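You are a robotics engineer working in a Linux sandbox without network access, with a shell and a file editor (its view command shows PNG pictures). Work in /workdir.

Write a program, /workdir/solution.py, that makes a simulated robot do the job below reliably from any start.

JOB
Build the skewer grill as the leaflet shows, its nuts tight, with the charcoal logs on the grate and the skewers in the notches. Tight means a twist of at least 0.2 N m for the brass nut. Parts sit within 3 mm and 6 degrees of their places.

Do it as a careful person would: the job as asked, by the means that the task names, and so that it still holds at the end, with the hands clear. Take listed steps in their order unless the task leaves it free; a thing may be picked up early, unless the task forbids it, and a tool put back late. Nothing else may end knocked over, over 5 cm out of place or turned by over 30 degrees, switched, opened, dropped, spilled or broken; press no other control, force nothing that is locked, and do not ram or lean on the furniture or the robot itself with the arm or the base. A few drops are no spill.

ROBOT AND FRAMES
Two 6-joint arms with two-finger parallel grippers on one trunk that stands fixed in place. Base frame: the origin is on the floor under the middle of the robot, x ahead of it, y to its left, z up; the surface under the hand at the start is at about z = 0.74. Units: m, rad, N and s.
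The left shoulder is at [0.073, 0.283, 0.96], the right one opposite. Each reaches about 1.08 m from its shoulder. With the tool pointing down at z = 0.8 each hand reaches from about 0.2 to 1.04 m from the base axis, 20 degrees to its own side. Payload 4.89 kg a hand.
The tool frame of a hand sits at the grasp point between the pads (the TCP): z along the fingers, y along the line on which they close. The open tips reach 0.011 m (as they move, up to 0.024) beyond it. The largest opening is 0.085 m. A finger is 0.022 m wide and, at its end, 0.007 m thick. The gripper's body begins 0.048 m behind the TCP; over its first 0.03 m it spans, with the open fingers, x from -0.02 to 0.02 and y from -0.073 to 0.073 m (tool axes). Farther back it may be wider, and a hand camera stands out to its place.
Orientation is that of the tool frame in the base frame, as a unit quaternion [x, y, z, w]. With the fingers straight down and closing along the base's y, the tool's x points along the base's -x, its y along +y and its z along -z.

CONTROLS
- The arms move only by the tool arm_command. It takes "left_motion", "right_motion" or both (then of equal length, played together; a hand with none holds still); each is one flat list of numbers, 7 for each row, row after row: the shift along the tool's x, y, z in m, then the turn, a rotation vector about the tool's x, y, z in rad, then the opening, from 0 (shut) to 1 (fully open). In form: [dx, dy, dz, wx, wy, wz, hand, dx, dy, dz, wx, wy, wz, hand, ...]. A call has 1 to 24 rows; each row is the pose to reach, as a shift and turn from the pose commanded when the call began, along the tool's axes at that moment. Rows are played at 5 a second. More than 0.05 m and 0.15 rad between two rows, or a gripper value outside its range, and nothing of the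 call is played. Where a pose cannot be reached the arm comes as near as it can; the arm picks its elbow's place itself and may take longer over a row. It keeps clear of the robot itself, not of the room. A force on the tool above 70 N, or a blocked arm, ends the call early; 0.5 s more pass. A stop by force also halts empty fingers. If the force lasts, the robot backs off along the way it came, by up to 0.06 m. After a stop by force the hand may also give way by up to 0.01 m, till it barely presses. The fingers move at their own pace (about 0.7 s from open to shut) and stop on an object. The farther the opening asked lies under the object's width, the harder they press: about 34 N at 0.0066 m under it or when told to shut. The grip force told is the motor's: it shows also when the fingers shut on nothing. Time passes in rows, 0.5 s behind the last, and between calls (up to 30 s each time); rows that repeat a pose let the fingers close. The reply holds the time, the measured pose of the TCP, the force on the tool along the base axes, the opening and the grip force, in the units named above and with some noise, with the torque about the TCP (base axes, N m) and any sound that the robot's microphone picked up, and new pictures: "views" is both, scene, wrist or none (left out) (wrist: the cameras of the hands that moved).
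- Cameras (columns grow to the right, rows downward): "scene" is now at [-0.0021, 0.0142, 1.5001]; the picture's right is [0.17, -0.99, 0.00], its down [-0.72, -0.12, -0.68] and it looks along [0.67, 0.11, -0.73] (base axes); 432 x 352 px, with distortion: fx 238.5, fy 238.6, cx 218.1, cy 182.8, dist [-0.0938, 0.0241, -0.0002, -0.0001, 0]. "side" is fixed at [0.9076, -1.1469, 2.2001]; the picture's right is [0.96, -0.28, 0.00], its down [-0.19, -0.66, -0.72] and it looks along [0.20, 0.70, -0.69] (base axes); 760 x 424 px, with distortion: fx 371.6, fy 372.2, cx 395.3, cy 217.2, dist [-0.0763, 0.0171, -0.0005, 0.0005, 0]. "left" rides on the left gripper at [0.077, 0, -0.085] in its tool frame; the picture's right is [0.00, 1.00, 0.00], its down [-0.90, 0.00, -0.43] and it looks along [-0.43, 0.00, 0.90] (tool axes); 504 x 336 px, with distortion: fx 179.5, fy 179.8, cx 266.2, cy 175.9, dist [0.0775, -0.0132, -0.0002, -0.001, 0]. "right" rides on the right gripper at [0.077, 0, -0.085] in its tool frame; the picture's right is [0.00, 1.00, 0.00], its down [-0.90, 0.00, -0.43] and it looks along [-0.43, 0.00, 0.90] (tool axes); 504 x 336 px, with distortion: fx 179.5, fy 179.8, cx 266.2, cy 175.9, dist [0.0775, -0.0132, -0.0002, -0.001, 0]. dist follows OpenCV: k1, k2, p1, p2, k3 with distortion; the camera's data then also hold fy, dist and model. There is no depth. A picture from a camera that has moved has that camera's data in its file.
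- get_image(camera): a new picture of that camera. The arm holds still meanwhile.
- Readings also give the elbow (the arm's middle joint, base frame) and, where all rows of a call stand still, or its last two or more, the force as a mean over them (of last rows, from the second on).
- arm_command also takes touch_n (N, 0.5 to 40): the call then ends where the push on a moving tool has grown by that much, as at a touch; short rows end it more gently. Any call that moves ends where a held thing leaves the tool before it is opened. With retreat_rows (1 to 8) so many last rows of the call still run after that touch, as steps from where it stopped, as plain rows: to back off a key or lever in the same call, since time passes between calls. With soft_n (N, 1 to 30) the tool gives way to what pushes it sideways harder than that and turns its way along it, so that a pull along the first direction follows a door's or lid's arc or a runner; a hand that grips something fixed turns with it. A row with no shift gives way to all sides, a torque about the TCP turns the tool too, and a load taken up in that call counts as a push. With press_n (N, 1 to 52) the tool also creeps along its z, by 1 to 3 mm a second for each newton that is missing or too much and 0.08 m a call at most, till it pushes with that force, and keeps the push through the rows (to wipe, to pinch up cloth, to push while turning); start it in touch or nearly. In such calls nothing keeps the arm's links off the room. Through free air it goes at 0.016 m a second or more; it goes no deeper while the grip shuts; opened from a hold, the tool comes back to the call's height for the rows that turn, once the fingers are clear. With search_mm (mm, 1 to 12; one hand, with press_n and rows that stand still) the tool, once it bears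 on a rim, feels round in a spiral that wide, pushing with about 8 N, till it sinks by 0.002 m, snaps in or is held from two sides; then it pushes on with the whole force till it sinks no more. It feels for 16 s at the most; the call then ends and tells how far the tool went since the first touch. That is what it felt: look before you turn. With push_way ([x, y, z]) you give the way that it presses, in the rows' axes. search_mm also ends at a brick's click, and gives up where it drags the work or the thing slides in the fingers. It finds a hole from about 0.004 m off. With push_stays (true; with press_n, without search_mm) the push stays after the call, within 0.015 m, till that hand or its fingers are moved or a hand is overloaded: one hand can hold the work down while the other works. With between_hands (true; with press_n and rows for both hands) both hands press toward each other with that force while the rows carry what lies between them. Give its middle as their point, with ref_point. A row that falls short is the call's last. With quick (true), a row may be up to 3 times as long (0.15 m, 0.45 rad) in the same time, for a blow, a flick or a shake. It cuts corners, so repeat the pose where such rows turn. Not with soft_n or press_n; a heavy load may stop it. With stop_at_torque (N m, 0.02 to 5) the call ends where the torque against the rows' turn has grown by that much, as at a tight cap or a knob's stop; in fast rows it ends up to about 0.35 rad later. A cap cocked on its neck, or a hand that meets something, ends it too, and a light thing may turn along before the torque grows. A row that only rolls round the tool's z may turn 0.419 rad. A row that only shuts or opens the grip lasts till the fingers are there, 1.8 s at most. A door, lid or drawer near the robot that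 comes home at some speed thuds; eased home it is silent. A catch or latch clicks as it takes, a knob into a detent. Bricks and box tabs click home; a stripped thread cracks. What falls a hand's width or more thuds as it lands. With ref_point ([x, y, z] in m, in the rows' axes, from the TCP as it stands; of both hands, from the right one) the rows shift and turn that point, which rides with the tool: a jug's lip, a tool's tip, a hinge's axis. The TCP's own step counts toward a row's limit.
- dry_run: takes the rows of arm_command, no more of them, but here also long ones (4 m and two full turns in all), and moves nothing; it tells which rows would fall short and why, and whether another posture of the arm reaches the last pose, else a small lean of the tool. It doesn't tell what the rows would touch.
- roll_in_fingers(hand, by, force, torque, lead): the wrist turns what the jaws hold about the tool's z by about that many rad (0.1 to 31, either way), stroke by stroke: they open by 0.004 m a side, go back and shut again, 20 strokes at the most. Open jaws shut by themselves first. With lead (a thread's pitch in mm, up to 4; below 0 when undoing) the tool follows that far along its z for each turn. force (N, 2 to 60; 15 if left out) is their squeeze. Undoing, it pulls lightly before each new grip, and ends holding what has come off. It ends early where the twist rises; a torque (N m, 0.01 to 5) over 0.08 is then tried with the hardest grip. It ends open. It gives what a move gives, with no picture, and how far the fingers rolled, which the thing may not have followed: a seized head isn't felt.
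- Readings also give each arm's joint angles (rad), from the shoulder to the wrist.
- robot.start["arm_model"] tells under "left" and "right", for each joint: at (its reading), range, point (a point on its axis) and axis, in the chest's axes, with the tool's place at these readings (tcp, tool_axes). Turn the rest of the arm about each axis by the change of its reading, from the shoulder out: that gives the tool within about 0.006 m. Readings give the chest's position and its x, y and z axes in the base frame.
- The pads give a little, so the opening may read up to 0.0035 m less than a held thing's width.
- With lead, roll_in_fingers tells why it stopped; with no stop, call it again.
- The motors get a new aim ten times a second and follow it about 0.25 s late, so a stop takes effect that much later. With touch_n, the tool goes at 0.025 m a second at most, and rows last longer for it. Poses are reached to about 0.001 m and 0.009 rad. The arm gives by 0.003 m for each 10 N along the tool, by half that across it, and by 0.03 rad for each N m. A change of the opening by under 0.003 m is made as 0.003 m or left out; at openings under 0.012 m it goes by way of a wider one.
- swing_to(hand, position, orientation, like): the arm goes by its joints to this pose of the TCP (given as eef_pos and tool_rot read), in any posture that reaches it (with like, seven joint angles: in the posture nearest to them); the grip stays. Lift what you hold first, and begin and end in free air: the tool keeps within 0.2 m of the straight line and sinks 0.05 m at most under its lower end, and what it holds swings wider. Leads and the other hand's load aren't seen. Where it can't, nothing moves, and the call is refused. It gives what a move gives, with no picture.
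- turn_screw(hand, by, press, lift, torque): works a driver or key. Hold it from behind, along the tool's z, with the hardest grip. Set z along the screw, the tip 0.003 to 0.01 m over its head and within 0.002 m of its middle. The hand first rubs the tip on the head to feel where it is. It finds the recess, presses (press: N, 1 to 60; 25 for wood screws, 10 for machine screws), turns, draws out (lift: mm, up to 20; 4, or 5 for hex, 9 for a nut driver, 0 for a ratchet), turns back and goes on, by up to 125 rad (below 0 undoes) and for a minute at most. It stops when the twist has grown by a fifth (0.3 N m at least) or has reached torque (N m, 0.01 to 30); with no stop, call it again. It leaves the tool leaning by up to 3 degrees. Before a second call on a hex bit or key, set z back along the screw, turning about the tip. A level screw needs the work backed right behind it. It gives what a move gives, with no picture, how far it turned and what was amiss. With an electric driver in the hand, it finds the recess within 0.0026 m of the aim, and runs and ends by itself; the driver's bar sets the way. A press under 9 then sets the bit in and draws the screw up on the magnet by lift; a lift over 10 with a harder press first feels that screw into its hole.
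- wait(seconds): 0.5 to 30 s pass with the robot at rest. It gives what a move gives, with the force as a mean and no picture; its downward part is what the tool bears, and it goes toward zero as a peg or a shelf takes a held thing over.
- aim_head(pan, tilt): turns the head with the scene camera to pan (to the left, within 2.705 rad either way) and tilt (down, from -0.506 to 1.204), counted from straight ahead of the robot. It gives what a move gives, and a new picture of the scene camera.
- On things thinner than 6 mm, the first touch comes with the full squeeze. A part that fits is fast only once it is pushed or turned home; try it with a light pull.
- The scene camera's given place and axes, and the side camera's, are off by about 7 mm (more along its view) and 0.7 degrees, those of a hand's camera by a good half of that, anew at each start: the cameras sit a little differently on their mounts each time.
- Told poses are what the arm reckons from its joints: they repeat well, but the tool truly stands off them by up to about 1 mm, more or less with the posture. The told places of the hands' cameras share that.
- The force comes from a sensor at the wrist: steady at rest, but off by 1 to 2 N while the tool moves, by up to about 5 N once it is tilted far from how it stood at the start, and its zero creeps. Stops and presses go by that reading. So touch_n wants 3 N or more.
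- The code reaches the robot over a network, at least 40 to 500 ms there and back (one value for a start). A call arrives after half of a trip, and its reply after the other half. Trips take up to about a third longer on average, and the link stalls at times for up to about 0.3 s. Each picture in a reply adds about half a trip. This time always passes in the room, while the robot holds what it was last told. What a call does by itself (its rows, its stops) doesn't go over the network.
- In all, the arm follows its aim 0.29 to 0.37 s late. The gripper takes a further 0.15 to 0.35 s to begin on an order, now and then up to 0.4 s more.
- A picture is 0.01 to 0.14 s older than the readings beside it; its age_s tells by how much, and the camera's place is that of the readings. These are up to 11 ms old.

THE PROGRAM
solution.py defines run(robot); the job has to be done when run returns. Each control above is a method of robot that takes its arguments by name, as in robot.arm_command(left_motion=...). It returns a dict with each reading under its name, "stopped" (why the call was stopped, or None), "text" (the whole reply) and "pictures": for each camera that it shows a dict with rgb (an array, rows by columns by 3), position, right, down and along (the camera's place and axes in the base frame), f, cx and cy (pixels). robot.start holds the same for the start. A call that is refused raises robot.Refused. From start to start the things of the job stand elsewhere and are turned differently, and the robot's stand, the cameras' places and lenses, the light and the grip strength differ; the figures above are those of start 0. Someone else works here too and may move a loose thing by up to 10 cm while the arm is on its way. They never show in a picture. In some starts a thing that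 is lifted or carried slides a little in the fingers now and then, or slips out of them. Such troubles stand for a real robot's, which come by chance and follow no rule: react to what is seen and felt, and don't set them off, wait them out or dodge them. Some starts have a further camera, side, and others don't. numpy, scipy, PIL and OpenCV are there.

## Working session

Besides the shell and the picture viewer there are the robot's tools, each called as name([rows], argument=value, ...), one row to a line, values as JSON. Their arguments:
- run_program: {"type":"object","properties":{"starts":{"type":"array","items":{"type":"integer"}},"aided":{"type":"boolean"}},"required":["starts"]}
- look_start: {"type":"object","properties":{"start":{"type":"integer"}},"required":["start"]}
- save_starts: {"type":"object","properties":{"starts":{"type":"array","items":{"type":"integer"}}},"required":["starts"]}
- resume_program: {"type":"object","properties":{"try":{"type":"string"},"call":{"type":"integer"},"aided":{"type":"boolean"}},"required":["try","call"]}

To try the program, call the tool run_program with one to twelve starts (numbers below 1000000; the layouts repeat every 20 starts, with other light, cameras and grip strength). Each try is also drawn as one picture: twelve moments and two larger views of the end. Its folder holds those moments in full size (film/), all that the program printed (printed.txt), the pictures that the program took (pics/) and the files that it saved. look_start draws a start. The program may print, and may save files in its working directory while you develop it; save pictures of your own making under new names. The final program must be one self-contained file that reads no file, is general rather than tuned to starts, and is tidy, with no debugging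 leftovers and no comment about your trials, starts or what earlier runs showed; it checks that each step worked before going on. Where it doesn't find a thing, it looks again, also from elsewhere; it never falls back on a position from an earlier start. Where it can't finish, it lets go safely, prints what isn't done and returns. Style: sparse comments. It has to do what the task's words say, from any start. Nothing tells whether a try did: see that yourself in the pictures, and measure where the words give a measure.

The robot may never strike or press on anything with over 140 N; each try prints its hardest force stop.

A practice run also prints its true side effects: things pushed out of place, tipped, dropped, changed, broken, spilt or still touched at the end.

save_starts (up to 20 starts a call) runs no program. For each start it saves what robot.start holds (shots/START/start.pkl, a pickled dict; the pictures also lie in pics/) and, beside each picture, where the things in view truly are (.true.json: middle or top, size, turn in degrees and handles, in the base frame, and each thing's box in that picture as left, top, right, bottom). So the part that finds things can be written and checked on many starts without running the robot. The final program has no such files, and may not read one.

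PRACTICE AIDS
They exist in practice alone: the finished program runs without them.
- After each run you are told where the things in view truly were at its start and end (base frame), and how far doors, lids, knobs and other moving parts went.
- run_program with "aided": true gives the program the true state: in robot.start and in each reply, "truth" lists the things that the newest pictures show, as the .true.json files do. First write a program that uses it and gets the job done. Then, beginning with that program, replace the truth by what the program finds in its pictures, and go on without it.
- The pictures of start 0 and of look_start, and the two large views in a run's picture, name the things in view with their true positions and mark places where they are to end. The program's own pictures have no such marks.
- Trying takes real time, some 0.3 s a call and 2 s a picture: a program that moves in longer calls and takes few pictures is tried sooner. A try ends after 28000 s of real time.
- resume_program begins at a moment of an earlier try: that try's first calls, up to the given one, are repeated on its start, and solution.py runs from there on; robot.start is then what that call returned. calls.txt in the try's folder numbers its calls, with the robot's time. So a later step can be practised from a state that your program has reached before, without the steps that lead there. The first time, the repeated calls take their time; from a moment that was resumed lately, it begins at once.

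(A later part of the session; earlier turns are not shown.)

```bash
cd /workdir && wc -l src/*.py && cat src/10_shapes.py src/20_views.py
```

```text
  212 src/10_shapes.py
  190 src/20_views.py
  163 src/30_find.py
  163 src/40_arm.py
  614 src/50_job.py
 1342 total
"""Builds the skewer grill: grate, logs, bricks, rails, nuts and skewers, in the leaflet's order."""
import collections
import itertools

import cv2
import numpy as np
from scipy.spatial import ConvexHull
from scipy.spatial.transform import Rotation

MM = 0.001
TABLE = 0.74
QUARTER = np.pi / 2


def pose(xyz=(0, 0, 0), yaw=0.0, pitch=0.0, roll=0.0):
    T = np.eye(4)
    T[:3, :3] = Rotation.from_euler('ZYX', [yaw, pitch, roll]).as_matrix()
    T[:3, 3] = xyz
    return T


def inv(T):
    out = np.eye(4)
    out[:3, :3] = T[:3, :3].T
    out[:3, 3] = -T[:3, 3] @ T[:3, :3]
    return out


def apply(T, points):
    return np.asarray(points) @ T[:3, :3].T + T[:3, 3]


def twist(x):
    T = np.eye(4)
    T[:3, :3] = Rotation.from_rotvec(x[3:]).as_matrix()
    T[:3, 3] = x[:3]
    return T


def untwist(T):
    return np.r_[T[:3, 3], Rotation.from_matrix(T[:3, :3]).as_rotvec()]


def raised(T, dz):
    return pose((0, 0, dz)) @ T


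def yaw_of(T):
    return np.arctan2(T[1, 0], T[0, 0])


def wrap(angle, period=2 * np.pi):
    return (angle + period / 2) % period - period / 2


def unit(v):
    return v / (np.linalg.norm(v, axis=-1, keepdims=True) + 1e-12)


# ---------------------------------------------------------------- shapes, in mm

def box(x, y, z):
    return np.array(list(itertools.product(x, y, z)), float)


def prism(radius, ends, sides=16, axis=2, phase=0.0):
    a = phase + np.arange(sides) * 2 * np.pi / sides
    points = np.array([(radius * np.cos(t), radius * np.sin(t), e) for t in a for e in ends])
    return np.roll(points, axis + 1, axis=1)


def mirrored(solids, x=(1, -1), y=(1, -1)):
    return [s * (a, b, 1) for s in solids for a in x for b in y]


class Shape:
    """A union of convex solids, with points along the edges that a camera can see."""

    def __init__(self, solids, holes=(), step=2.5):
        self.solids = [s * MM for s in solids]
        hulls = [ConvexHull(s) for s in self.solids]
        faces = [np.unique(h.equations.round(7), axis=0) for h in hulls]
        most = max(map(len, faces))
        self.planes = np.array([f[np.arange(most) % len(f)] for f in faces])
        self.corners = np.vstack(self.solids)
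        self.low, self.high = self.corners.min(0), self.corners.max(0)
        self.middle = (self.low + self.high) / 2
        self.radius = np.linalg.norm(self.corners - self.middle, axis=1).max()
        edges = np.array([e for h in hulls for e in self.edges_of(h, step * MM)])
        p, n1, n2 = edges[:, 0], edges[:, 2], edges[:, 3]
        cos = (n1 * n2).sum(1, keepdims=True)
        for way in (unit(n1 + n2), unit(n1 - n2 * cos) - 0.3 * n2, unit(n2 - n1 * cos) - 0.3 * n1):
            edges[self.depth(p + 0.2 * MM * way) > 0, 1] = 0
        rims = [[np.array([x + r * np.cos(t), y + r * np.sin(t), z]) * MM, (-np.sin(t), np.cos(t), 0), (0, 0, 1), (0, 0, 1)]
                for x, y, z, r in holes for t in np.arange(16) * np.pi / 8]
        smooth = np.r_[cos[:, 0] > 0.8, np.zeros(len(rims), bool)]
        edges = np.concatenate([edges, np.reshape(rims, (-1, 4, 3))])
        keep = edges[:, 1].any(1)
        self.points, self.tangents, self.n1, self.n2 = edges[keep].transpose(1, 0, 2)
        self.smooth = smooth[keep]
        volume = np.array([h.volume for h in hulls])
        random = np.random.default_rng(0)
        self.inner = np.array([random.dirichlet(np.full(len(self.solids[k]), 1.5 / len(self.solids[k]))) @ self.solids[k] * 0.9
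                               + self.solids[k].mean(0) * 0.1 for k in random.choice(len(hulls), 150, p=volume / volume.sum())])

    @staticmethod
    def edges_of(hull, step):
        for i, corners in enumerate(hull.simplices):
            for k, j in enumerate(hull.neighbors[i]):
                n1, n2 = hull.equations[i, :3], hull.equations[j, :3]
                if j > i and n1 @ n2 < 0.9999:
                    a, b = hull.points[np.delete(corners, k)]
                    count = max(1, round(np.linalg.norm(b - a) / step))
                    for t in (np.arange(count) + 0.5) / count:
                        yield a + (b - a) * t, unit(b - a), n1, n2

    def depth(self, points):
        """How far each point lies inside; below zero for points outside."""
        return -(self.planes[..., :3] @ points.T + self.planes[..., 3:]).max(1).min(0)

    def lowest(self, T):
        return apply(T, self.corners)[:, 2].min()

    def hides(self, eye, points, margin=0.0):
        planes = self.planes.astype(np.float32)
        rays = (points - eye).astype(np.float32)
        slope = planes[..., :3] @ rays.T
        t = (margin - planes[..., :3] @ eye - planes[..., 3]).astype(np.float32)[..., None] / np.where(slope == 0, 1e-9, slope)
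        enter = np.where(slope < 0, t, 0).max(1)
        leave = np.where(slope >= 0, t, 1).min(1)
        return (enter < np.minimum(leave, 1) - 1e-4).any(0)


BOARD, FLOOR, KERB, POST, STUD = 8.0, 29.0, 37.0, 89.0, 106.0
STUD_U, STUD_V = 135.2, 58.0
NOTCHES = (-69, -23, 23, 69)


def frame_shape():
    u0, u1, v0, v1, up = 122.8, 147.5, 45.6, 70.4, (FLOOR, POST)
    corner = [box((u0, u1), (v0, v1), up), prism(3, (POST, STUD)) + (STUD_U, STUD_V, 0),
              box((u0 - 8, u0), (v0, v0 + 2), up), box((u0 - 8, u0), (v1 - 2, v1), up),
              box((u0, u0 + 2), (v0 - 8, v0), up), box((u1 - 2, u1), (v0 - 8, v0), up)]
    side = [box((-4, 4), (v0, v1), up), box((-12, 12), (v0, v0 + 2), up), box((-12, 12), (v1 - 2, v1), up),
            box((-117.5, 117.5), (31, 33.8), (FLOOR, KERB))]
    end = [box((114.6, 117.5), (-31, 31), (FLOOR, KERB))]
    plate = box((-u1, u1), (-v1, v1), (FLOOR - 4, FLOOR))
    return Shape([plate] + mirrored(corner) + mirrored(side, x=(1,)) + mirrored(end, y=(1,)), step=3)


def grate_shape():
    bars = [box((u - 2.85, u + 2.85), (-24, 24), (10, 18)) for u in np.linspace(-109.65, 109.65, 17)]
    return Shape(mirrored([box((-112.5, 112.5), (24, 29), (0, 18))], x=(1,)) + bars, step=4)


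def brick_shape(length):
    corner = np.array([(length / 2 - 1.5 + 1.5 * np.cos(t), 7.5 + 1.5 * np.sin(t), z) for t in np.linspace(0, QUARTER, 4) for z in (0, 60)])
    return Shape([np.vstack(mirrored([corner]))])


def rail_shape():
    fin = (-2.05, 2.05)
    teeth = [(-92, -86.5, -77.5, -71.5)] + [(u - 20.5, u - 14.5, u + 14.5, u + 20.5) for u in (-46, 0, 46)] + [(71.5, 77.5, 86.5, 92)]
    solids = [np.vstack([box((a, d), fin, (12,)), box((b, c), fin, (22,))]) for a, b, c, d in teeth]
    solids += [box((-148, 148), (-11, 11), (0, 5)), box((-92, 92), fin, (5, 12))]
    return Shape(solids, holes=[(s * STUD_U, 0, 5, 3.9) for s in (1, -1)])


def skewer_shape():
    meat = [prism(11.7, (u - 10, u + 10), 12, 0) for u in (-28.5, 0, 28.5)]
    return Shape([solid + (0, 0, 11) for solid in [prism(2, (-100, 100), 12, 0)] + meat])


def laid(shape, pitch=0.0, roll=0.0):
    """The same shape, resting on another of its sides."""
    solids = [apply(pose(pitch=pitch, roll=roll), s / MM) for s in shape.solids]
    low, high = np.vstack(solids).min(0), np.vstack(solids).max(0)
    return Shape([s - (*(low + high)[:2] / 2, low[2]) for s in solids])


UPRIGHT, ON_SIDE, ON_END, UPSIDE_DOWN = 'upright', 'on its side', 'on end', 'upside down'

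SHAPES = {kind: {UPRIGHT: shape} for kind, shape in {
    'leaflet': Shape([np.vstack([box((-210, 210), (0, 1), (5,)), box((-210, 210), (152, 153), (268,))])], step=10),
    'board': Shape([box((-113, 113), (-113, 113), (0, BOARD))], step=6),
    'frame': frame_shape(),
    'grate': grate_shape(),
    'log': Shape([prism(16.1, (-30, 30), 6, 0) + (0, 0, 14)]),
    'long brick': brick_shape(116),
    'short brick': brick_shape(89),
    'rail': rail_shape(),
    'nut': Shape([prism(12.65, (3.5, 14.2), 24), prism(7, (0, 3.5), 16)], holes=[(0, 0, 14.2, 3.35)]),
    'skewer': skewer_shape(),
}.items()}
for kind_, rest_, turn_ in [('log', ON_END, (QUARTER, 0)), ('nut', ON_SIDE, (QUARTER, 0)), ('nut', UPSIDE_DOWN, (np.pi, 0)),
                            ('long brick', ON_SIDE, (0, QUARTER)), ('long brick', ON_END, (QUARTER, 0)),
                            ('short brick', ON_SIDE, (0, QUARTER)), ('short brick', ON_END, (QUARTER, 0)),
                            ('rail', ON_SIDE, (0, 2.06)), ('grate', UPSIDE_DOWN, (0, np.pi))]:
    SHAPES[kind_][rest_] = laid(SHAPES[kind_][UPRIGHT], *turn_)


class Thing:
    def __init__(self, kind, T, rest=UPRIGHT):
        self.kind, self.rest, self.shape, self.T = kind, rest, SHAPES[kind][rest], T

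    @property
    def middle(self):
        return apply(self.T, self.shape.middle)

    def footprint(self):
        corners = apply(self.T, box(*zip(self.shape.low, self.shape.high)))
        return cv2.convexHull(corners[:, :2].astype(np.float32))[:, 0]


# ---------------------------------------------------------------- the gripper, in its tool frame

STROKE = 0.0852


def tip_reach(opening):
    return 0.011 + np.sqrt(0.0575 ** 2 - (opening / 2 - 0.0057) ** 2) - 0.044


def finger_solids(opening):
    h, tip = opening / 2 / MM, tip_reach(opening) / MM
    pad = box((-11, 11), (h, h + 7), (tip - 38, tip))
    back = np.vstack([box((-11, 11), (h + 2, h + 7.5), (tip - 4,)), box((-13.5, 13.5), (h + 2, h + 12.5), (tip - 12, tip - 44))])
    link = np.vstack([box((-20, 20), (h + 4, h + 14), (tip - 38,)), box((-20, 20), (h - 2, h + 33), (tip - 50,)),
                      box((-20, 20), (5, 73), (-90,)), box((-14, 14), (64 + h / 5,), (-70,))])
    return mirrored([pad, back, link], x=(1,))


PALM = [box((-30, 30), (-38, 38), (-95, -56)), prism(39, (-200, -90), 12)]
HOUSINGS = [box((63, 99), (-21, 21), (-124, -80)), box((-60, -30), (-25, 25), (-130, -78))]


# ---------------------------------------------------------------- pictures

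class Camera:
    """A hand camera: its told place on the tool, and how it truly sits against that."""

    def __init__(self, mount):
        self.mount, self.error = mount, np.eye(4)
        self.blue = None


class View:
    def __init__(self, camera, picture, tool, opening):
        self.camera, self.tool, self.opening = camera, tool, opening
        self.told = tool @ camera.mount
        self.rgb = np.asarray(picture['rgb'], np.uint8)
        self.focal = np.array([picture['f'], picture.get('fy', picture['f'])])
        self.centre = np.array([picture['cx'], picture['cy']])
        self.dist = np.asarray(picture.get('dist', np.zeros(5)), float)
        self.size = np.array(self.rgb.shape[1::-1])
        self.free = np.zeros(self.rgb.shape[:2], np.uint8)
        self.free[3:-3, 3:-3] = 1
        for solid in finger_solids(opening) + PALM[:1]:
            outline = self.outline(apply(tool, solid * MM))
            cv2.fillConvexPoly(self.free, outline, 0)
            cv2.polylines(self.free, [outline], True, 0, 7)

    @property
    def T(self):
        return self.told @ self.camera.error

    def project(self, points):
        c = apply(inv(self.T), points)
        xy = c[..., :2] / np.maximum(c[..., 2:], 1e-3)
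        x, y, r2 = xy[..., 0], xy[..., 1], (xy ** 2).sum(-1)
        k1, k2, p1, p2, k3 = self.dist
        r2 = np.minimum(r2, 3.5)
        gain = 1 + r2 * (k1 + r2 * (k2 + r2 * k3))
        near = r2 < 3.5
        bent = np.stack([x * gain + near * (2 * p1 * x * y + p2 * (r2 + 2 * x * x)),
                         y * gain + near * (2 * p2 * x * y + p1 * (r2 + 2 * y * y))], -1)
        return np.clip(bent * self.focal + self.centre, -5000, 5000)

    def outline(self, corners):
        steps = np.linspace(0, 1, 5)[:, None, None, None]
        points = (corners[:, None] * steps + corners[None] * (1 - steps)).reshape(-1, 3)
        points = points[apply(inv(self.T), points)[:, 2] > 0.004]
        if len(points) < 3:
            return np.full((1, 1, 2), -100, np.int32)
        return cv2.convexHull(self.project(points).round().astype(np.int32))

    def shows(self, pixels):
        at = np.clip(pixels.round().astype(int), 0, self.size - 1)
        return self.free[at[..., 1], at[..., 0]] > 0

    def gradient(self):
        image = cv2.GaussianBlur(np.sqrt(self.rgb.astype(np.float32) + 25), (0, 0), 0.6)
        return [cv2.Sobel(image, -1, *d, ksize=3, scale=1 / 8) for d in ((1, 0), (0, 1))]


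def camera_pose(picture):
    u, _, v = np.linalg.svd(np.array([picture['right'], picture['down'], picture['along']], float).T)
    T = pose(picture['position'])
    T[:3, :3] = u @ v
    return T


def sample(image, pixels, how=cv2.INTER_LINEAR):
    pixels = pixels.astype(np.float32)
    return cv2.remap(image, pixels[..., 0], pixels[..., 1], how, borderMode=cv2.BORDER_REPLICATE)


def hidden_from(eye, points, things, own=None):
    hidden, rays = np.zeros(len(points), bool), points - eye
    for thing in things:
        to = thing.middle - eye
        along = np.clip(rays @ to / (rays ** 2).sum(1), 0, 1)
        close = ~hidden & (np.linalg.norm(rays * along[:, None] - to, axis=1) < thing.shape.radius + 0.004)
        if close.any():
            back = inv(thing.T)
            hidden[close] = thing.shape.hides(apply(back, eye), apply(back, points[close]), -0.1 * MM if thing is own else 0.3 * MM)
    return hidden


def unhidden(view, points, things, own=None):
    seen = view.shows(view.project(points))
    seen[seen] = ~hidden_from(view.T[:3, 3], points[seen], things, own)
    return seen


# ---------------------------------------------------------------- fitting shapes to the edges in pictures

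ON_TABLE = np.array([0.05, 0.05, 1e-5, 1e-5, 1e-5, 1.0])


class Edges:
    """The edge points of one thing that one view should show."""

    def __init__(self, thing, view, gradient, others):
        self.thing, self.view, self.gradient = thing, view, gradient
        shape = thing.shape
        toward = apply(inv(thing.T), view.T[:3, 3]) - shape.points
        f1, f2 = (shape.n1 * toward).sum(1) > 0, (shape.n2 * toward).sum(1) > 0
        index = np.flatnonzero((f1 != f2) | (f1 & f2 & ~shape.smooth))
        index = index[unhidden(view, apply(thing.T, shape.points[index]), others, thing)]
        self.points, self.tangents, self.rim = shape.points[index], shape.tangents[index], (f1 != f2)[index]

    def measure(self, reach):
        T = self.thing.T
        return nearest_edges(self.view, self.gradient, apply(T, self.points), self.tangents @ T[:3, :3].T, reach)


def nearest_edges(view, gradient, points, tangents, reach):
    """Per point: its place, pixels per metre of shift, pixels to the edge found, and a weight."""
    at = view.project(points)
    J = (view.project(points[:, None] + np.eye(3) * 1e-5) - at[:, None]) / 1e-5
    tangent = np.einsum('nij,ni->nj', J, tangents)
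    normal = unit(tangent)[:, ::-1] * (1, -1)
    steps = np.arange(-2 * reach - 1, 2 * reach + 1.1, 0.5)
    pixels = at[:, None] + normal[:, None] * steps[:, None]
    strength = across(gradient, pixels, normal[:, None])
    a, b, c = strength[:, :-2], strength[:, 1:-1], strength[:, 2:]
    score = (b >= a) * (b > c) * np.sqrt(b) * np.exp(-0.5 * (steps[1:-1] / reach) ** 2) * view.shows(pixels[:, 1:-1])
    best = np.arange(len(at)), score.argmax(1)
    a, b, c = a[best], b[best], c[best]
    offset = steps[1:-1][best[1]] + 0.25 * (a - c) / np.minimum(a - 2 * b + c, -1e-6)
    weight = (score[best] > 0) * b ** 2 / (b ** 2 + 0.6 ** 2) * np.minimum(np.linalg.norm(tangent, axis=1) * 0.0025, 1.5)
    return points, np.einsum('nij,nj->ni', J, normal), offset * (weight > 0), weight


def across(gradient, pixels, normal):
    gx, gy = (sample(g, pixels, cv2.INTER_CUBIC) for g in gradient)
    return np.linalg.norm(gx * normal[..., :1] + gy * normal[..., 1:], axis=-1)


def fit(things, views, others=(), slack=ON_TABLE, cameras=(), reaches=(3, 3, 2, 2, 1.5, 1, 1, 1)):
    """Moves the things, and the cameras named, till their edges lie on those of the pictures."""
    movers = list(things) + list(cameras)
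    began = [t.T for t in things]
    prior = np.concatenate([slack] * len(things) + [[0.006, 0.006, 0.008, 0.01, 0.01, 0.01]] * len(cameras)) ** -2.0
    gradients = [v.gradient() for v in views]
    scene = list(things) + [t for t in others if t not in things]
    for turn, reach in enumerate(reaches):
        if turn % 4 == 0:
            sets = [Edges(t, v, g, scene) for t in things for v, g in zip(views, gradients)]
            sets = [e for e in sets if len(e.points) > 3]
        rows = []
        for e in sets:
            points, g, offset, weight = e.measure(reach)
            weight = weight * np.where(e.rim, 1, 0.5) * np.where(points[:, 2] < TABLE + 0.002, 0.3, 1)
            blocks = [(e.thing, e.thing.T, 1)] + [(e.view.camera, e.view.T, -1)] * (e.view.camera in cameras)
            J = np.hstack([s * np.hstack([g @ T[:3, :3], np.cross(points - T[:3, 3], g) @ T[:3, :3]]) for _, T, s in blocks])
            rows.append((np.concatenate([6 * movers.index(m) + np.arange(6) for m, _, _ in blocks]), J, offset, weight))
        drift = np.concatenate([untwist(inv(T) @ t.T) for t, T in zip(things, began)] + [untwist(c.error) for c in cameras])
        step = np.zeros(len(prior))
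        for _ in range(4):
            H, b = np.diag(prior), -prior * drift
            for index, J, offset, weight in rows:
                w = weight / (1 + ((offset - J @ step[index]) / (0.4 * reach)) ** 2)
                H[np.ix_(index, index)] += (J.T * w) @ J
                b[index] += (J.T * w) @ offset
            step = np.linalg.solve(H, b)
        for mover, x in zip(movers, step.reshape(-1, 6)):
            if mover in things:
                mover.T = mover.T @ twist(x)
            else:
                mover.error = mover.error @ twist(x)
```

```bash
cd /workdir && cat src/30_find.py src/40_arm.py
```

```text
# ---------------------------------------------------------------- finding things by colour

BLUE, DARK, GREY, BEIGE, RED, MEAT, BRASS, GREEN, UNSEEN = range(9)

# Class, then mean and spread of ln(R/G), ln(G/B) and ln(brightness), all counted from the table's colour.
COLOURS = [(BLUE, (0.0, 0.0, -0.2), (0.055, 0.05, 0.5)), (DARK, (0.2, 0.15, -0.95), (0.05, 0.05, 0.3)),
           (GREY, (0.22, 0.21, 0.15), (0.05, 0.05, 0.35)), (BEIGE, (0.31, 0.4, 0.0), (0.05, 0.055, 0.45)),
           (BEIGE, (0.23, 0.32, 0.45), (0.05, 0.045, 0.12)), (RED, (0.72, 0.43, -0.3), (0.08, 0.07, 0.5)),
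           (MEAT, (0.5, 0.53, 0.0), (0.07, 0.07, 0.4)), (BRASS, (0.38, 0.9, 0.0), (0.08, 0.17, 0.5)),
           (GREEN, (0.05, 0.65, -0.3), (0.1, 0.2, 0.5))]

# Classes of a thing's colour, height of the plan in which it is looked for, and its length and width there.
LOOKS = {'frame': ((DARK,), 28, 295, 141), 'grate': ((DARK, GREY, BEIGE), 12, 225, 58), 'log': ((DARK,), 20, 60, 28),
         'long brick': ((BEIGE,), 57, 116, 18), 'short brick': ((RED,), 57, 89, 18), 'rail': ((GREY, DARK), 5, 296, 22),
         'nut': ((BRASS,), 12, 22, 22), 'skewer': ((MEAT, GREEN), 20, 78, 22), 'leaflet': ((GREY,), 5, 420, 40),
         'board': ((GREY, BEIGE, MEAT, GREEN), 8, 226, 226)}
CELL = 2.5 * MM
WORKTOP = (0.2, 1.25, -0.85, 0.9)


def labels(view):
    if not hasattr(view, 'labels'):
        image = cv2.GaussianBlur(view.rgb.astype(np.float32), (0, 0), 0.7) + 8
        bluish = (image[..., 2] > 1.12 * image[..., 0]) & (image[..., 1] > 1.06 * image[..., 0]) & (image[..., 2] > 80) & (view.free > 0)
        if bluish.mean() > 0.08 or view.camera.blue is None:
            view.camera.blue = np.median(image[bluish], axis=0) if bluish.any() else np.array([115, 140, 170])
        r, g, b = np.log(image / view.camera.blue).astype(np.float32).transpose(2, 0, 1)
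        features = np.stack([r - g, g - b, (r + g + b) / 3], -1)
        cost = [(((features - np.float32(mean)) / np.float32(spread)) ** 2).sum(-1) for _, mean, spread in COLOURS]
        view.labels = np.array([c[0] for c in COLOURS], np.uint8)[np.argmin(cost, axis=0)]
        view.labels[view.free == 0] = UNSEEN
    return view.labels


def plan_view(views, classes, z, area):
    """For each cell of a level plane, the share of the views that show these classes there."""
    x0, x1, y0, y1 = area
    rows, cols = int((x1 - x0) / CELL / 4) + 1, int((y1 - y0) / CELL / 4) + 1
    i, j = np.mgrid[:rows, :cols] * 4 + 1.5
    points = np.stack([x0 + i * CELL, y0 + j * CELL, np.full(i.shape, z)], -1)
    value, trust = np.zeros(9, np.float32), np.full(9, 0.5, np.float32)
    value[list(classes)] = trust[list(classes)] = trust[BLUE] = 1
    trust[UNSEEN] = 0
    total, weight = 0, 0.02
    for view in views:
        pixels, steep = (cv2.resize(a.astype(np.float32), None, fx=4, fy=4)
                         for a in (view.project(points), unit(view.T[:3, 3] - points)[..., 2] ** 3))
        seen = sample(labels(view), pixels, cv2.INTER_NEAREST)
        total, weight = total + value[seen] * steep, weight + trust[seen] * steep
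    return total / weight


def table_outline(views):
    blue = cv2.morphologyEx((plan_view(views, (BLUE,), TABLE, WORKTOP) > 0.6).astype(np.uint8), cv2.MORPH_OPEN, np.ones((9, 9)))
    _, parts, stats, _ = cv2.connectedComponentsWithStats(blue)
    cells = np.argwhere(np.isin(parts, 1 + np.flatnonzero(stats[1:, 4] > 0.2 * stats[1:, 4].max(initial=0))))
    return (cv2.boxPoints(cv2.minAreaRect(cells.astype(np.float32))) * CELL + WORKTOP[::2]).astype(np.float32)


def proposals(kind, rest, views, area, count, allowed, ground):
    """The likeliest places of a kind of thing: rectangles of its colour with none around them."""
    classes, height, length, width = LOOKS[kind]
    if rest != UPRIGHT:
        length, width, height = (SHAPES[kind][rest].high - SHAPES[kind][rest].low) / MM - (0, 0, 3)
    plan = plan_view(views, classes, ground + height * MM, area)
    a, b = length * MM / CELL / 2, width * MM / CELL / 2
    size = int(np.hypot(a, b)) + 7
    i, j = np.mgrid[-size:size + 1, -size:size + 1]
    best, turn = np.full(plan.shape, -1, np.float32), np.zeros(plan.shape)
    for yaw in np.arange(0, np.pi * (2 if kind == 'leaflet' else 1), min(0.25, 2.5 / a)):
        u, v = i * np.cos(yaw) + j * np.sin(yaw), j * np.cos(yaw) - i * np.sin(yaw)
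        out = np.maximum(abs(u) - a, abs(v) - b)
        inside, ring = out < -0.3, (out > 0.8) & (out < 5)
        sides, ends = ring & (abs(u) < a) & ((v < 0) | (kind != 'leaflet')), ring & (abs(v) < b)
        kernel = inside / inside.sum() - 0.7 * sides / sides.sum() - 0.3 * ends / ends.sum()
        score = cv2.filter2D(plan, -1, kernel.astype(np.float32), borderType=cv2.BORDER_CONSTANT)
        turn[score > best] = yaw
        best = np.maximum(best, score)
    found = []
    i, j = np.indices(best.shape)
    best[~allowed(np.stack([area[0] + i * CELL, area[2] + j * CELL], -1))] = -1
    for _ in range(count):
        at = np.unravel_index(best.argmax(), best.shape)
        if best[at] < 0.25:
            break
        yaw = turn[at]
        T = pose((area[0] + at[0] * CELL, area[2] + at[1] * CELL, ground), yaw)
        found.append(Thing(kind, T @ pose((0, -0.02 * (kind == 'leaflet'), 0)), rest))
        u, v = (i - at[0]) * np.cos(yaw) + (j - at[1]) * np.sin(yaw), (j - at[1]) * np.cos(yaw) - (i - at[0]) * np.sin(yaw)
        best[(abs(u) < 1.6 * a) & (abs(v) < 1.6 * b)] = -1
    return found


def within(outline, xy, margin=0.0):
    """Whether points lie inside a convex outline, by at least the margin."""
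    inward = unit(np.roll(outline, -1, 0) - outline)[:, ::-1] * (-1, 1)
    inward *= np.sign(inward[0] @ (outline.mean(0) - outline[0]))
    return (xy @ inward.T - (outline * inward).sum(1)).min(-1) > margin


def evidence(thing, views, others):
    """How well the pictures bear a thing out where it is believed to be: 0 to 1, or None if it is out of sight."""
    others = [t for t in others if t is not thing]
    colours, edges = [], []
    for view in views:
        points = apply(thing.T, thing.shape.inner)
        points = points[unhidden(view, points, others)]
        e = Edges(thing, view, view.gradient(), others + [thing])
        if len(points) > 10 and e.rim.sum() > 5:
            colours.append(np.isin(sample(labels(view), view.project(points)[None], cv2.INTER_NEAREST)[0], LOOKS[thing.kind][0]))
            _, _, offset, weight = e.measure(1.5)
            edges.append(((abs(offset) < 1.2) & (weight > 0.15))[e.rim])
    return min(1, 0.15 + np.concatenate(colours).mean()) * np.concatenate(edges).mean() if colours else None


def settle(thing, views, others, slack, wider=None, nudges=((0, 0, 0),), reaches=(3, 3, 2, 2, 1.5, 1, 1, 1)):
    """Fits a thing as it should lie, or more freely where that explains the pictures clearly better. Returns the evidence."""
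    began = thing.T
    fit([thing], views, others, slack, reaches=reaches)
    best, score = thing.T, evidence(thing, views, others)
    if wider is not None and score is not None:
        to_beat = score + 0.12
        for nudge in nudges:
            if to_beat < 0.95:
                thing.T = began @ twist(np.r_[nudge, np.zeros(6 - len(nudge))])
                fit([thing], views, others, wider, reaches=(8, 6, 5, 4, 3, 3, 2, 2, 1.5, 1, 1, 1))
                trial = evidence(thing, views, others) or 0
                if trial > to_beat:
                    best, score, to_beat = thing.T, trial, trial
    thing.T = best
    return score


def nearest_views(views, thing):
    return sorted(views, key=lambda v: np.linalg.norm(v.T[:3, 3] - thing.middle))[:10]


def guesses(kind, count, views, known, table, area=WORKTOP, rests=(UPRIGHT,)):
    """Rough places on the table or the board where things of a kind seem to lie, apart from those known."""
    def allowed(xy):
        free = within(table, xy, 0.06 if kind in ('leaflet', 'board') else 0.003)
        for thing in known:
            if thing.kind != 'board' or kind == 'board':
                free &= ~within(thing.footprint(), xy, -0.12 if (thing.kind, kind) == ('leaflet', 'board') else -0.005)
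        return free

    found = [thing for rest in rests for thing in proposals(kind, rest, views, area, count, allowed, TABLE)]
    for thing, board in itertools.product(found, [t for t in known if t.kind == 'board']):
        thing.T = raised(thing.T, BOARD * MM * within(board.footprint(), thing.middle[:2]))
    return found


def confirmed(found, count, views, known, sure=0.45, wider=None):
    """The best of the guesses that the pictures bear out."""
    scores = {t: settle(t, nearest_views(views, t), known, ON_TABLE, wider, reaches=(5, 4, 3, 2, 2, 1.5, 1, 1)) or 0 for t in found}
    note('    confirmed', [(t.kind, t.rest[-4:], *(t.middle * 1000).round().astype(int).tolist(), round(float(s), 2)) for t, s in scores.items() if s > 0.25])  #DBG
    kept = []
    for thing in sorted(found, key=lambda t: -scores[t]):
        if scores[thing] > sure and not any(within(t.footprint(), thing.middle[:2], -0.003) for t in kept):
            kept.append(thing)
    return kept[:count]


# ---------------------------------------------------------------- arms

DOWN = np.diag([-1.0, 1.0, -1.0, 1.0])
GRIPPERS = {}
NO_WAY = 100
SPAN = 0.811
WEDGE = Shape([np.vstack([box((-213, 213), (-4, 165), (0,)), box((-213, 213), (148, 165), (272,))])], step=12)


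class Trouble(Exception):
    """Something went otherwise than planned; a new look may mend it."""


class Stuck(Exception):
    """The job cannot go on."""


def gripper(opening):
    key = round(opening / 0.002)
    if key not in GRIPPERS:
        GRIPPERS[key] = Shape(finger_solids(key * 0.002) + PALM + HOUSINGS, step=7)
    return GRIPPERS[key]


def clearance(shape, T, things, enough=0.03):
    """The least gap between a shape at T and the things; below zero where they overlap."""
    least, middle = enough, apply(T, shape.middle)
    for thing in things:
        other = WEDGE if thing.kind == 'leaflet' else thing.shape
        if np.linalg.norm(thing.middle - middle) > shape.radius + other.radius + enough:
            continue
        between = inv(thing.T) @ T
        for solid, points in ((other, apply(between, shape.points)), (shape, apply(inv(between), other.points))):
            points = points[((points > solid.low - enough) & (points < solid.high + enough)).all(1)]
            if len(points):
                least = min(least, -solid.depth(points).max())
    return least


def lean_and_yaw(T):
    up = -T[:3, 2]
    lean = unit(np.cross((0, 0, 1), up)) * np.arccos(np.clip(up[2], -1, 1))
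    return lean, yaw_of(twist(np.r_[0, 0, 0, -lean]) @ T @ DOWN)


def tool_pose(xyz, yaw, lean=(0, 0, 0)):
    return twist(np.r_[xyz, lean]) @ pose(yaw=yaw) @ DOWN


def told_tool(reply, side):
    T = pose(reply[side + '_eef_pos'])
    T[:3, :3] = Rotation.from_quat(reply[side + '_tool_rot']).as_matrix()
    return T


class Arm:
    def __init__(self, robot, side):
        self.robot, self.side, self.sign = robot, side, 1 if side == 'left' else -1
        model = robot.start['arm_model'][side]
        self.base = np.add(robot.start['chest position'], model['point'][0])
        self.camera = Camera(inv(told_tool(robot.start, side)) @ camera_pose(robot.start['pictures'][side]))
        self.grip, self.held, self.hold = STROKE, None, None
        self.read(robot.start)

    def read(self, reply):
        side = self.side
        self.T = told_tool(reply, side)
        self.opening, self.force = reply[side + '_opening'], np.array(reply[side + '_force'])
        self.stopped, self.view = reply['stopped'], None
        picture = (reply.get('pictures') or {}).get(side)
        if picture:
            self.view = View(self.camera, picture, self.T, self.opening)
        if self.held:
            self.held.T = self.T @ self.hold
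            if 'left the tool' in (self.stopped or '') or self.opening < 0.0015:
                kind, self.held = self.held.kind, None
                raise Trouble(f'the {kind} has slipped out of the fingers')

    def posture(self, T):
        """The arm's heading, how far it is stretched, and the turn of its last joint, for a tool pose."""
        wrist = T[:3, 3] - 0.242 * T[:3, 2] - self.base
        heading = np.arctan2(wrist[1], wrist[0]) + self.sign * np.arcsin(min(1, 0.134 / np.hypot(*wrist[:2])))
        c, s = np.cos(heading), np.sin(heading)
        joint = wrist - 0.1 * unit(np.cross(T[:3, 2], (-s, c, 0)))
        return heading, np.hypot(joint @ (c, s, 0), joint[2]), wrap(lean_and_yaw(T)[1] - heading)

    def strain(self, *poses):
        """Zero for easy poses, 1 at the limits of reach, more beyond them."""
        postures = [self.posture(T) for T in poses]
        return max(max(0, (span - 0.7) / (SPAN - 0.702), (0.3 - span) / 0.1, (abs(roll) - 2.6) / 0.33) for _, span, roll in postures)

    def effort(self, T, lift):
        strain = self.strain(T, raised(T, lift))
        return strain ** 2 + NO_WAY * (strain > 1)

    def line(self, A, B, step=0.04):
        (lean_a, _), (lean_b, _) = lean_and_yaw(A), lean_and_yaw(B)
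        (head_a, _, roll_a), (head_b, _, roll_b) = self.posture(A), self.posture(B)
        turn = abs(head_b + roll_b - head_a - roll_a) + 0.3 * abs(head_b - head_a) + np.linalg.norm(lean_b - lean_a)
        count = max(np.linalg.norm(B[:3, 3] - A[:3, 3]) / step, turn / 0.13, 1)
        if count <= 1.5:
            shares = np.arange(1, np.ceil(count) + 1) / np.ceil(count)
        else:
            shares = np.cumsum([0.5] + [1] * int(np.ceil(count - 1)) + [0.5])
        out = []
        for t in shares / shares[-1]:
            xyz, lean = A[:3, 3] + t * (B[:3, 3] - A[:3, 3]), lean_a + t * (lean_b - lean_a)
            heading = self.posture(tool_pose(xyz, 0, lean))[0]
            out.append(self.within_reach(tool_pose(xyz, heading + roll_a + t * (roll_b - roll_a), lean)))
        return out

    def within_reach(self, T):
        for _ in range(3):
            T = pose(max(0, self.posture(T)[1] - SPAN) * unit((self.base - T[:3, 3]) * (1, 1, 0))) @ T
        return T

    def path(self, goals, step=0.04):
        return [T for A, B in zip([self.T] + goals, goals) for T in self.line(A, B, step)]

    def rows(self, poses):
        return [float(x) for T in poses for x in (*untwist(inv(self.T) @ T), self.grip / STROKE)]

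    def move(self, *goals, step=0.04, look=False, grip=None):
        if grip is not None:
            self.grip = float(np.clip(grip, 0, STROKE))
        play({self: self.path(list(goals), step) if goals else [self.T]}, look)

    def feel(self, goal, force, look=False):
        """Moves slowly to the goal. Tells whether a touch ended the move."""
        play({self: self.path([goal], 0.005)}, look, touch_n=force)
        return self.stopped is not None

    def home_in(self, goal):
        """Moves till the ends of the held part lie as the goal has them."""
        ends = apply(self.hold, box(*zip(self.held.shape.low, self.held.shape.high)))
        for _ in range(4):
            self.move(goal)
            if abs(apply(self.T, ends) - apply(goal, ends))[:, :2].max() < 0.5 * MM:
                break

    def roll(self, **options):
        self.read(self.robot.roll_in_fingers(hand=self.side, **options))
        self.grip = self.opening
        return self.stopped


def play(paths, look=False, **options):
    """Plays the arms' paths together. A touch that was asked for ends them early; any other stop is a trouble."""
    count = max(map(len, paths.values())) + look
    for first in range(0, count, 24):
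        rows = range(first, min(first + 24, count))
        motions = {arm.side + '_motion': arm.rows([poses[min(i, len(poses) - 1)] for i in rows]) for arm, poses in paths.items()}
        if look and (options or rows[-1] == count - 1):
            options['views'] = 'wrist'
        reply = next(iter(paths)).robot.arm_command(**motions, **options)
        for arm in paths:
            arm.read(reply)
        if reply['stopped'] and 'touch_n' not in options:
            raise Trouble(f'an arm was stopped: {reply["stopped"]}')
        if reply['stopped']:
            break
```

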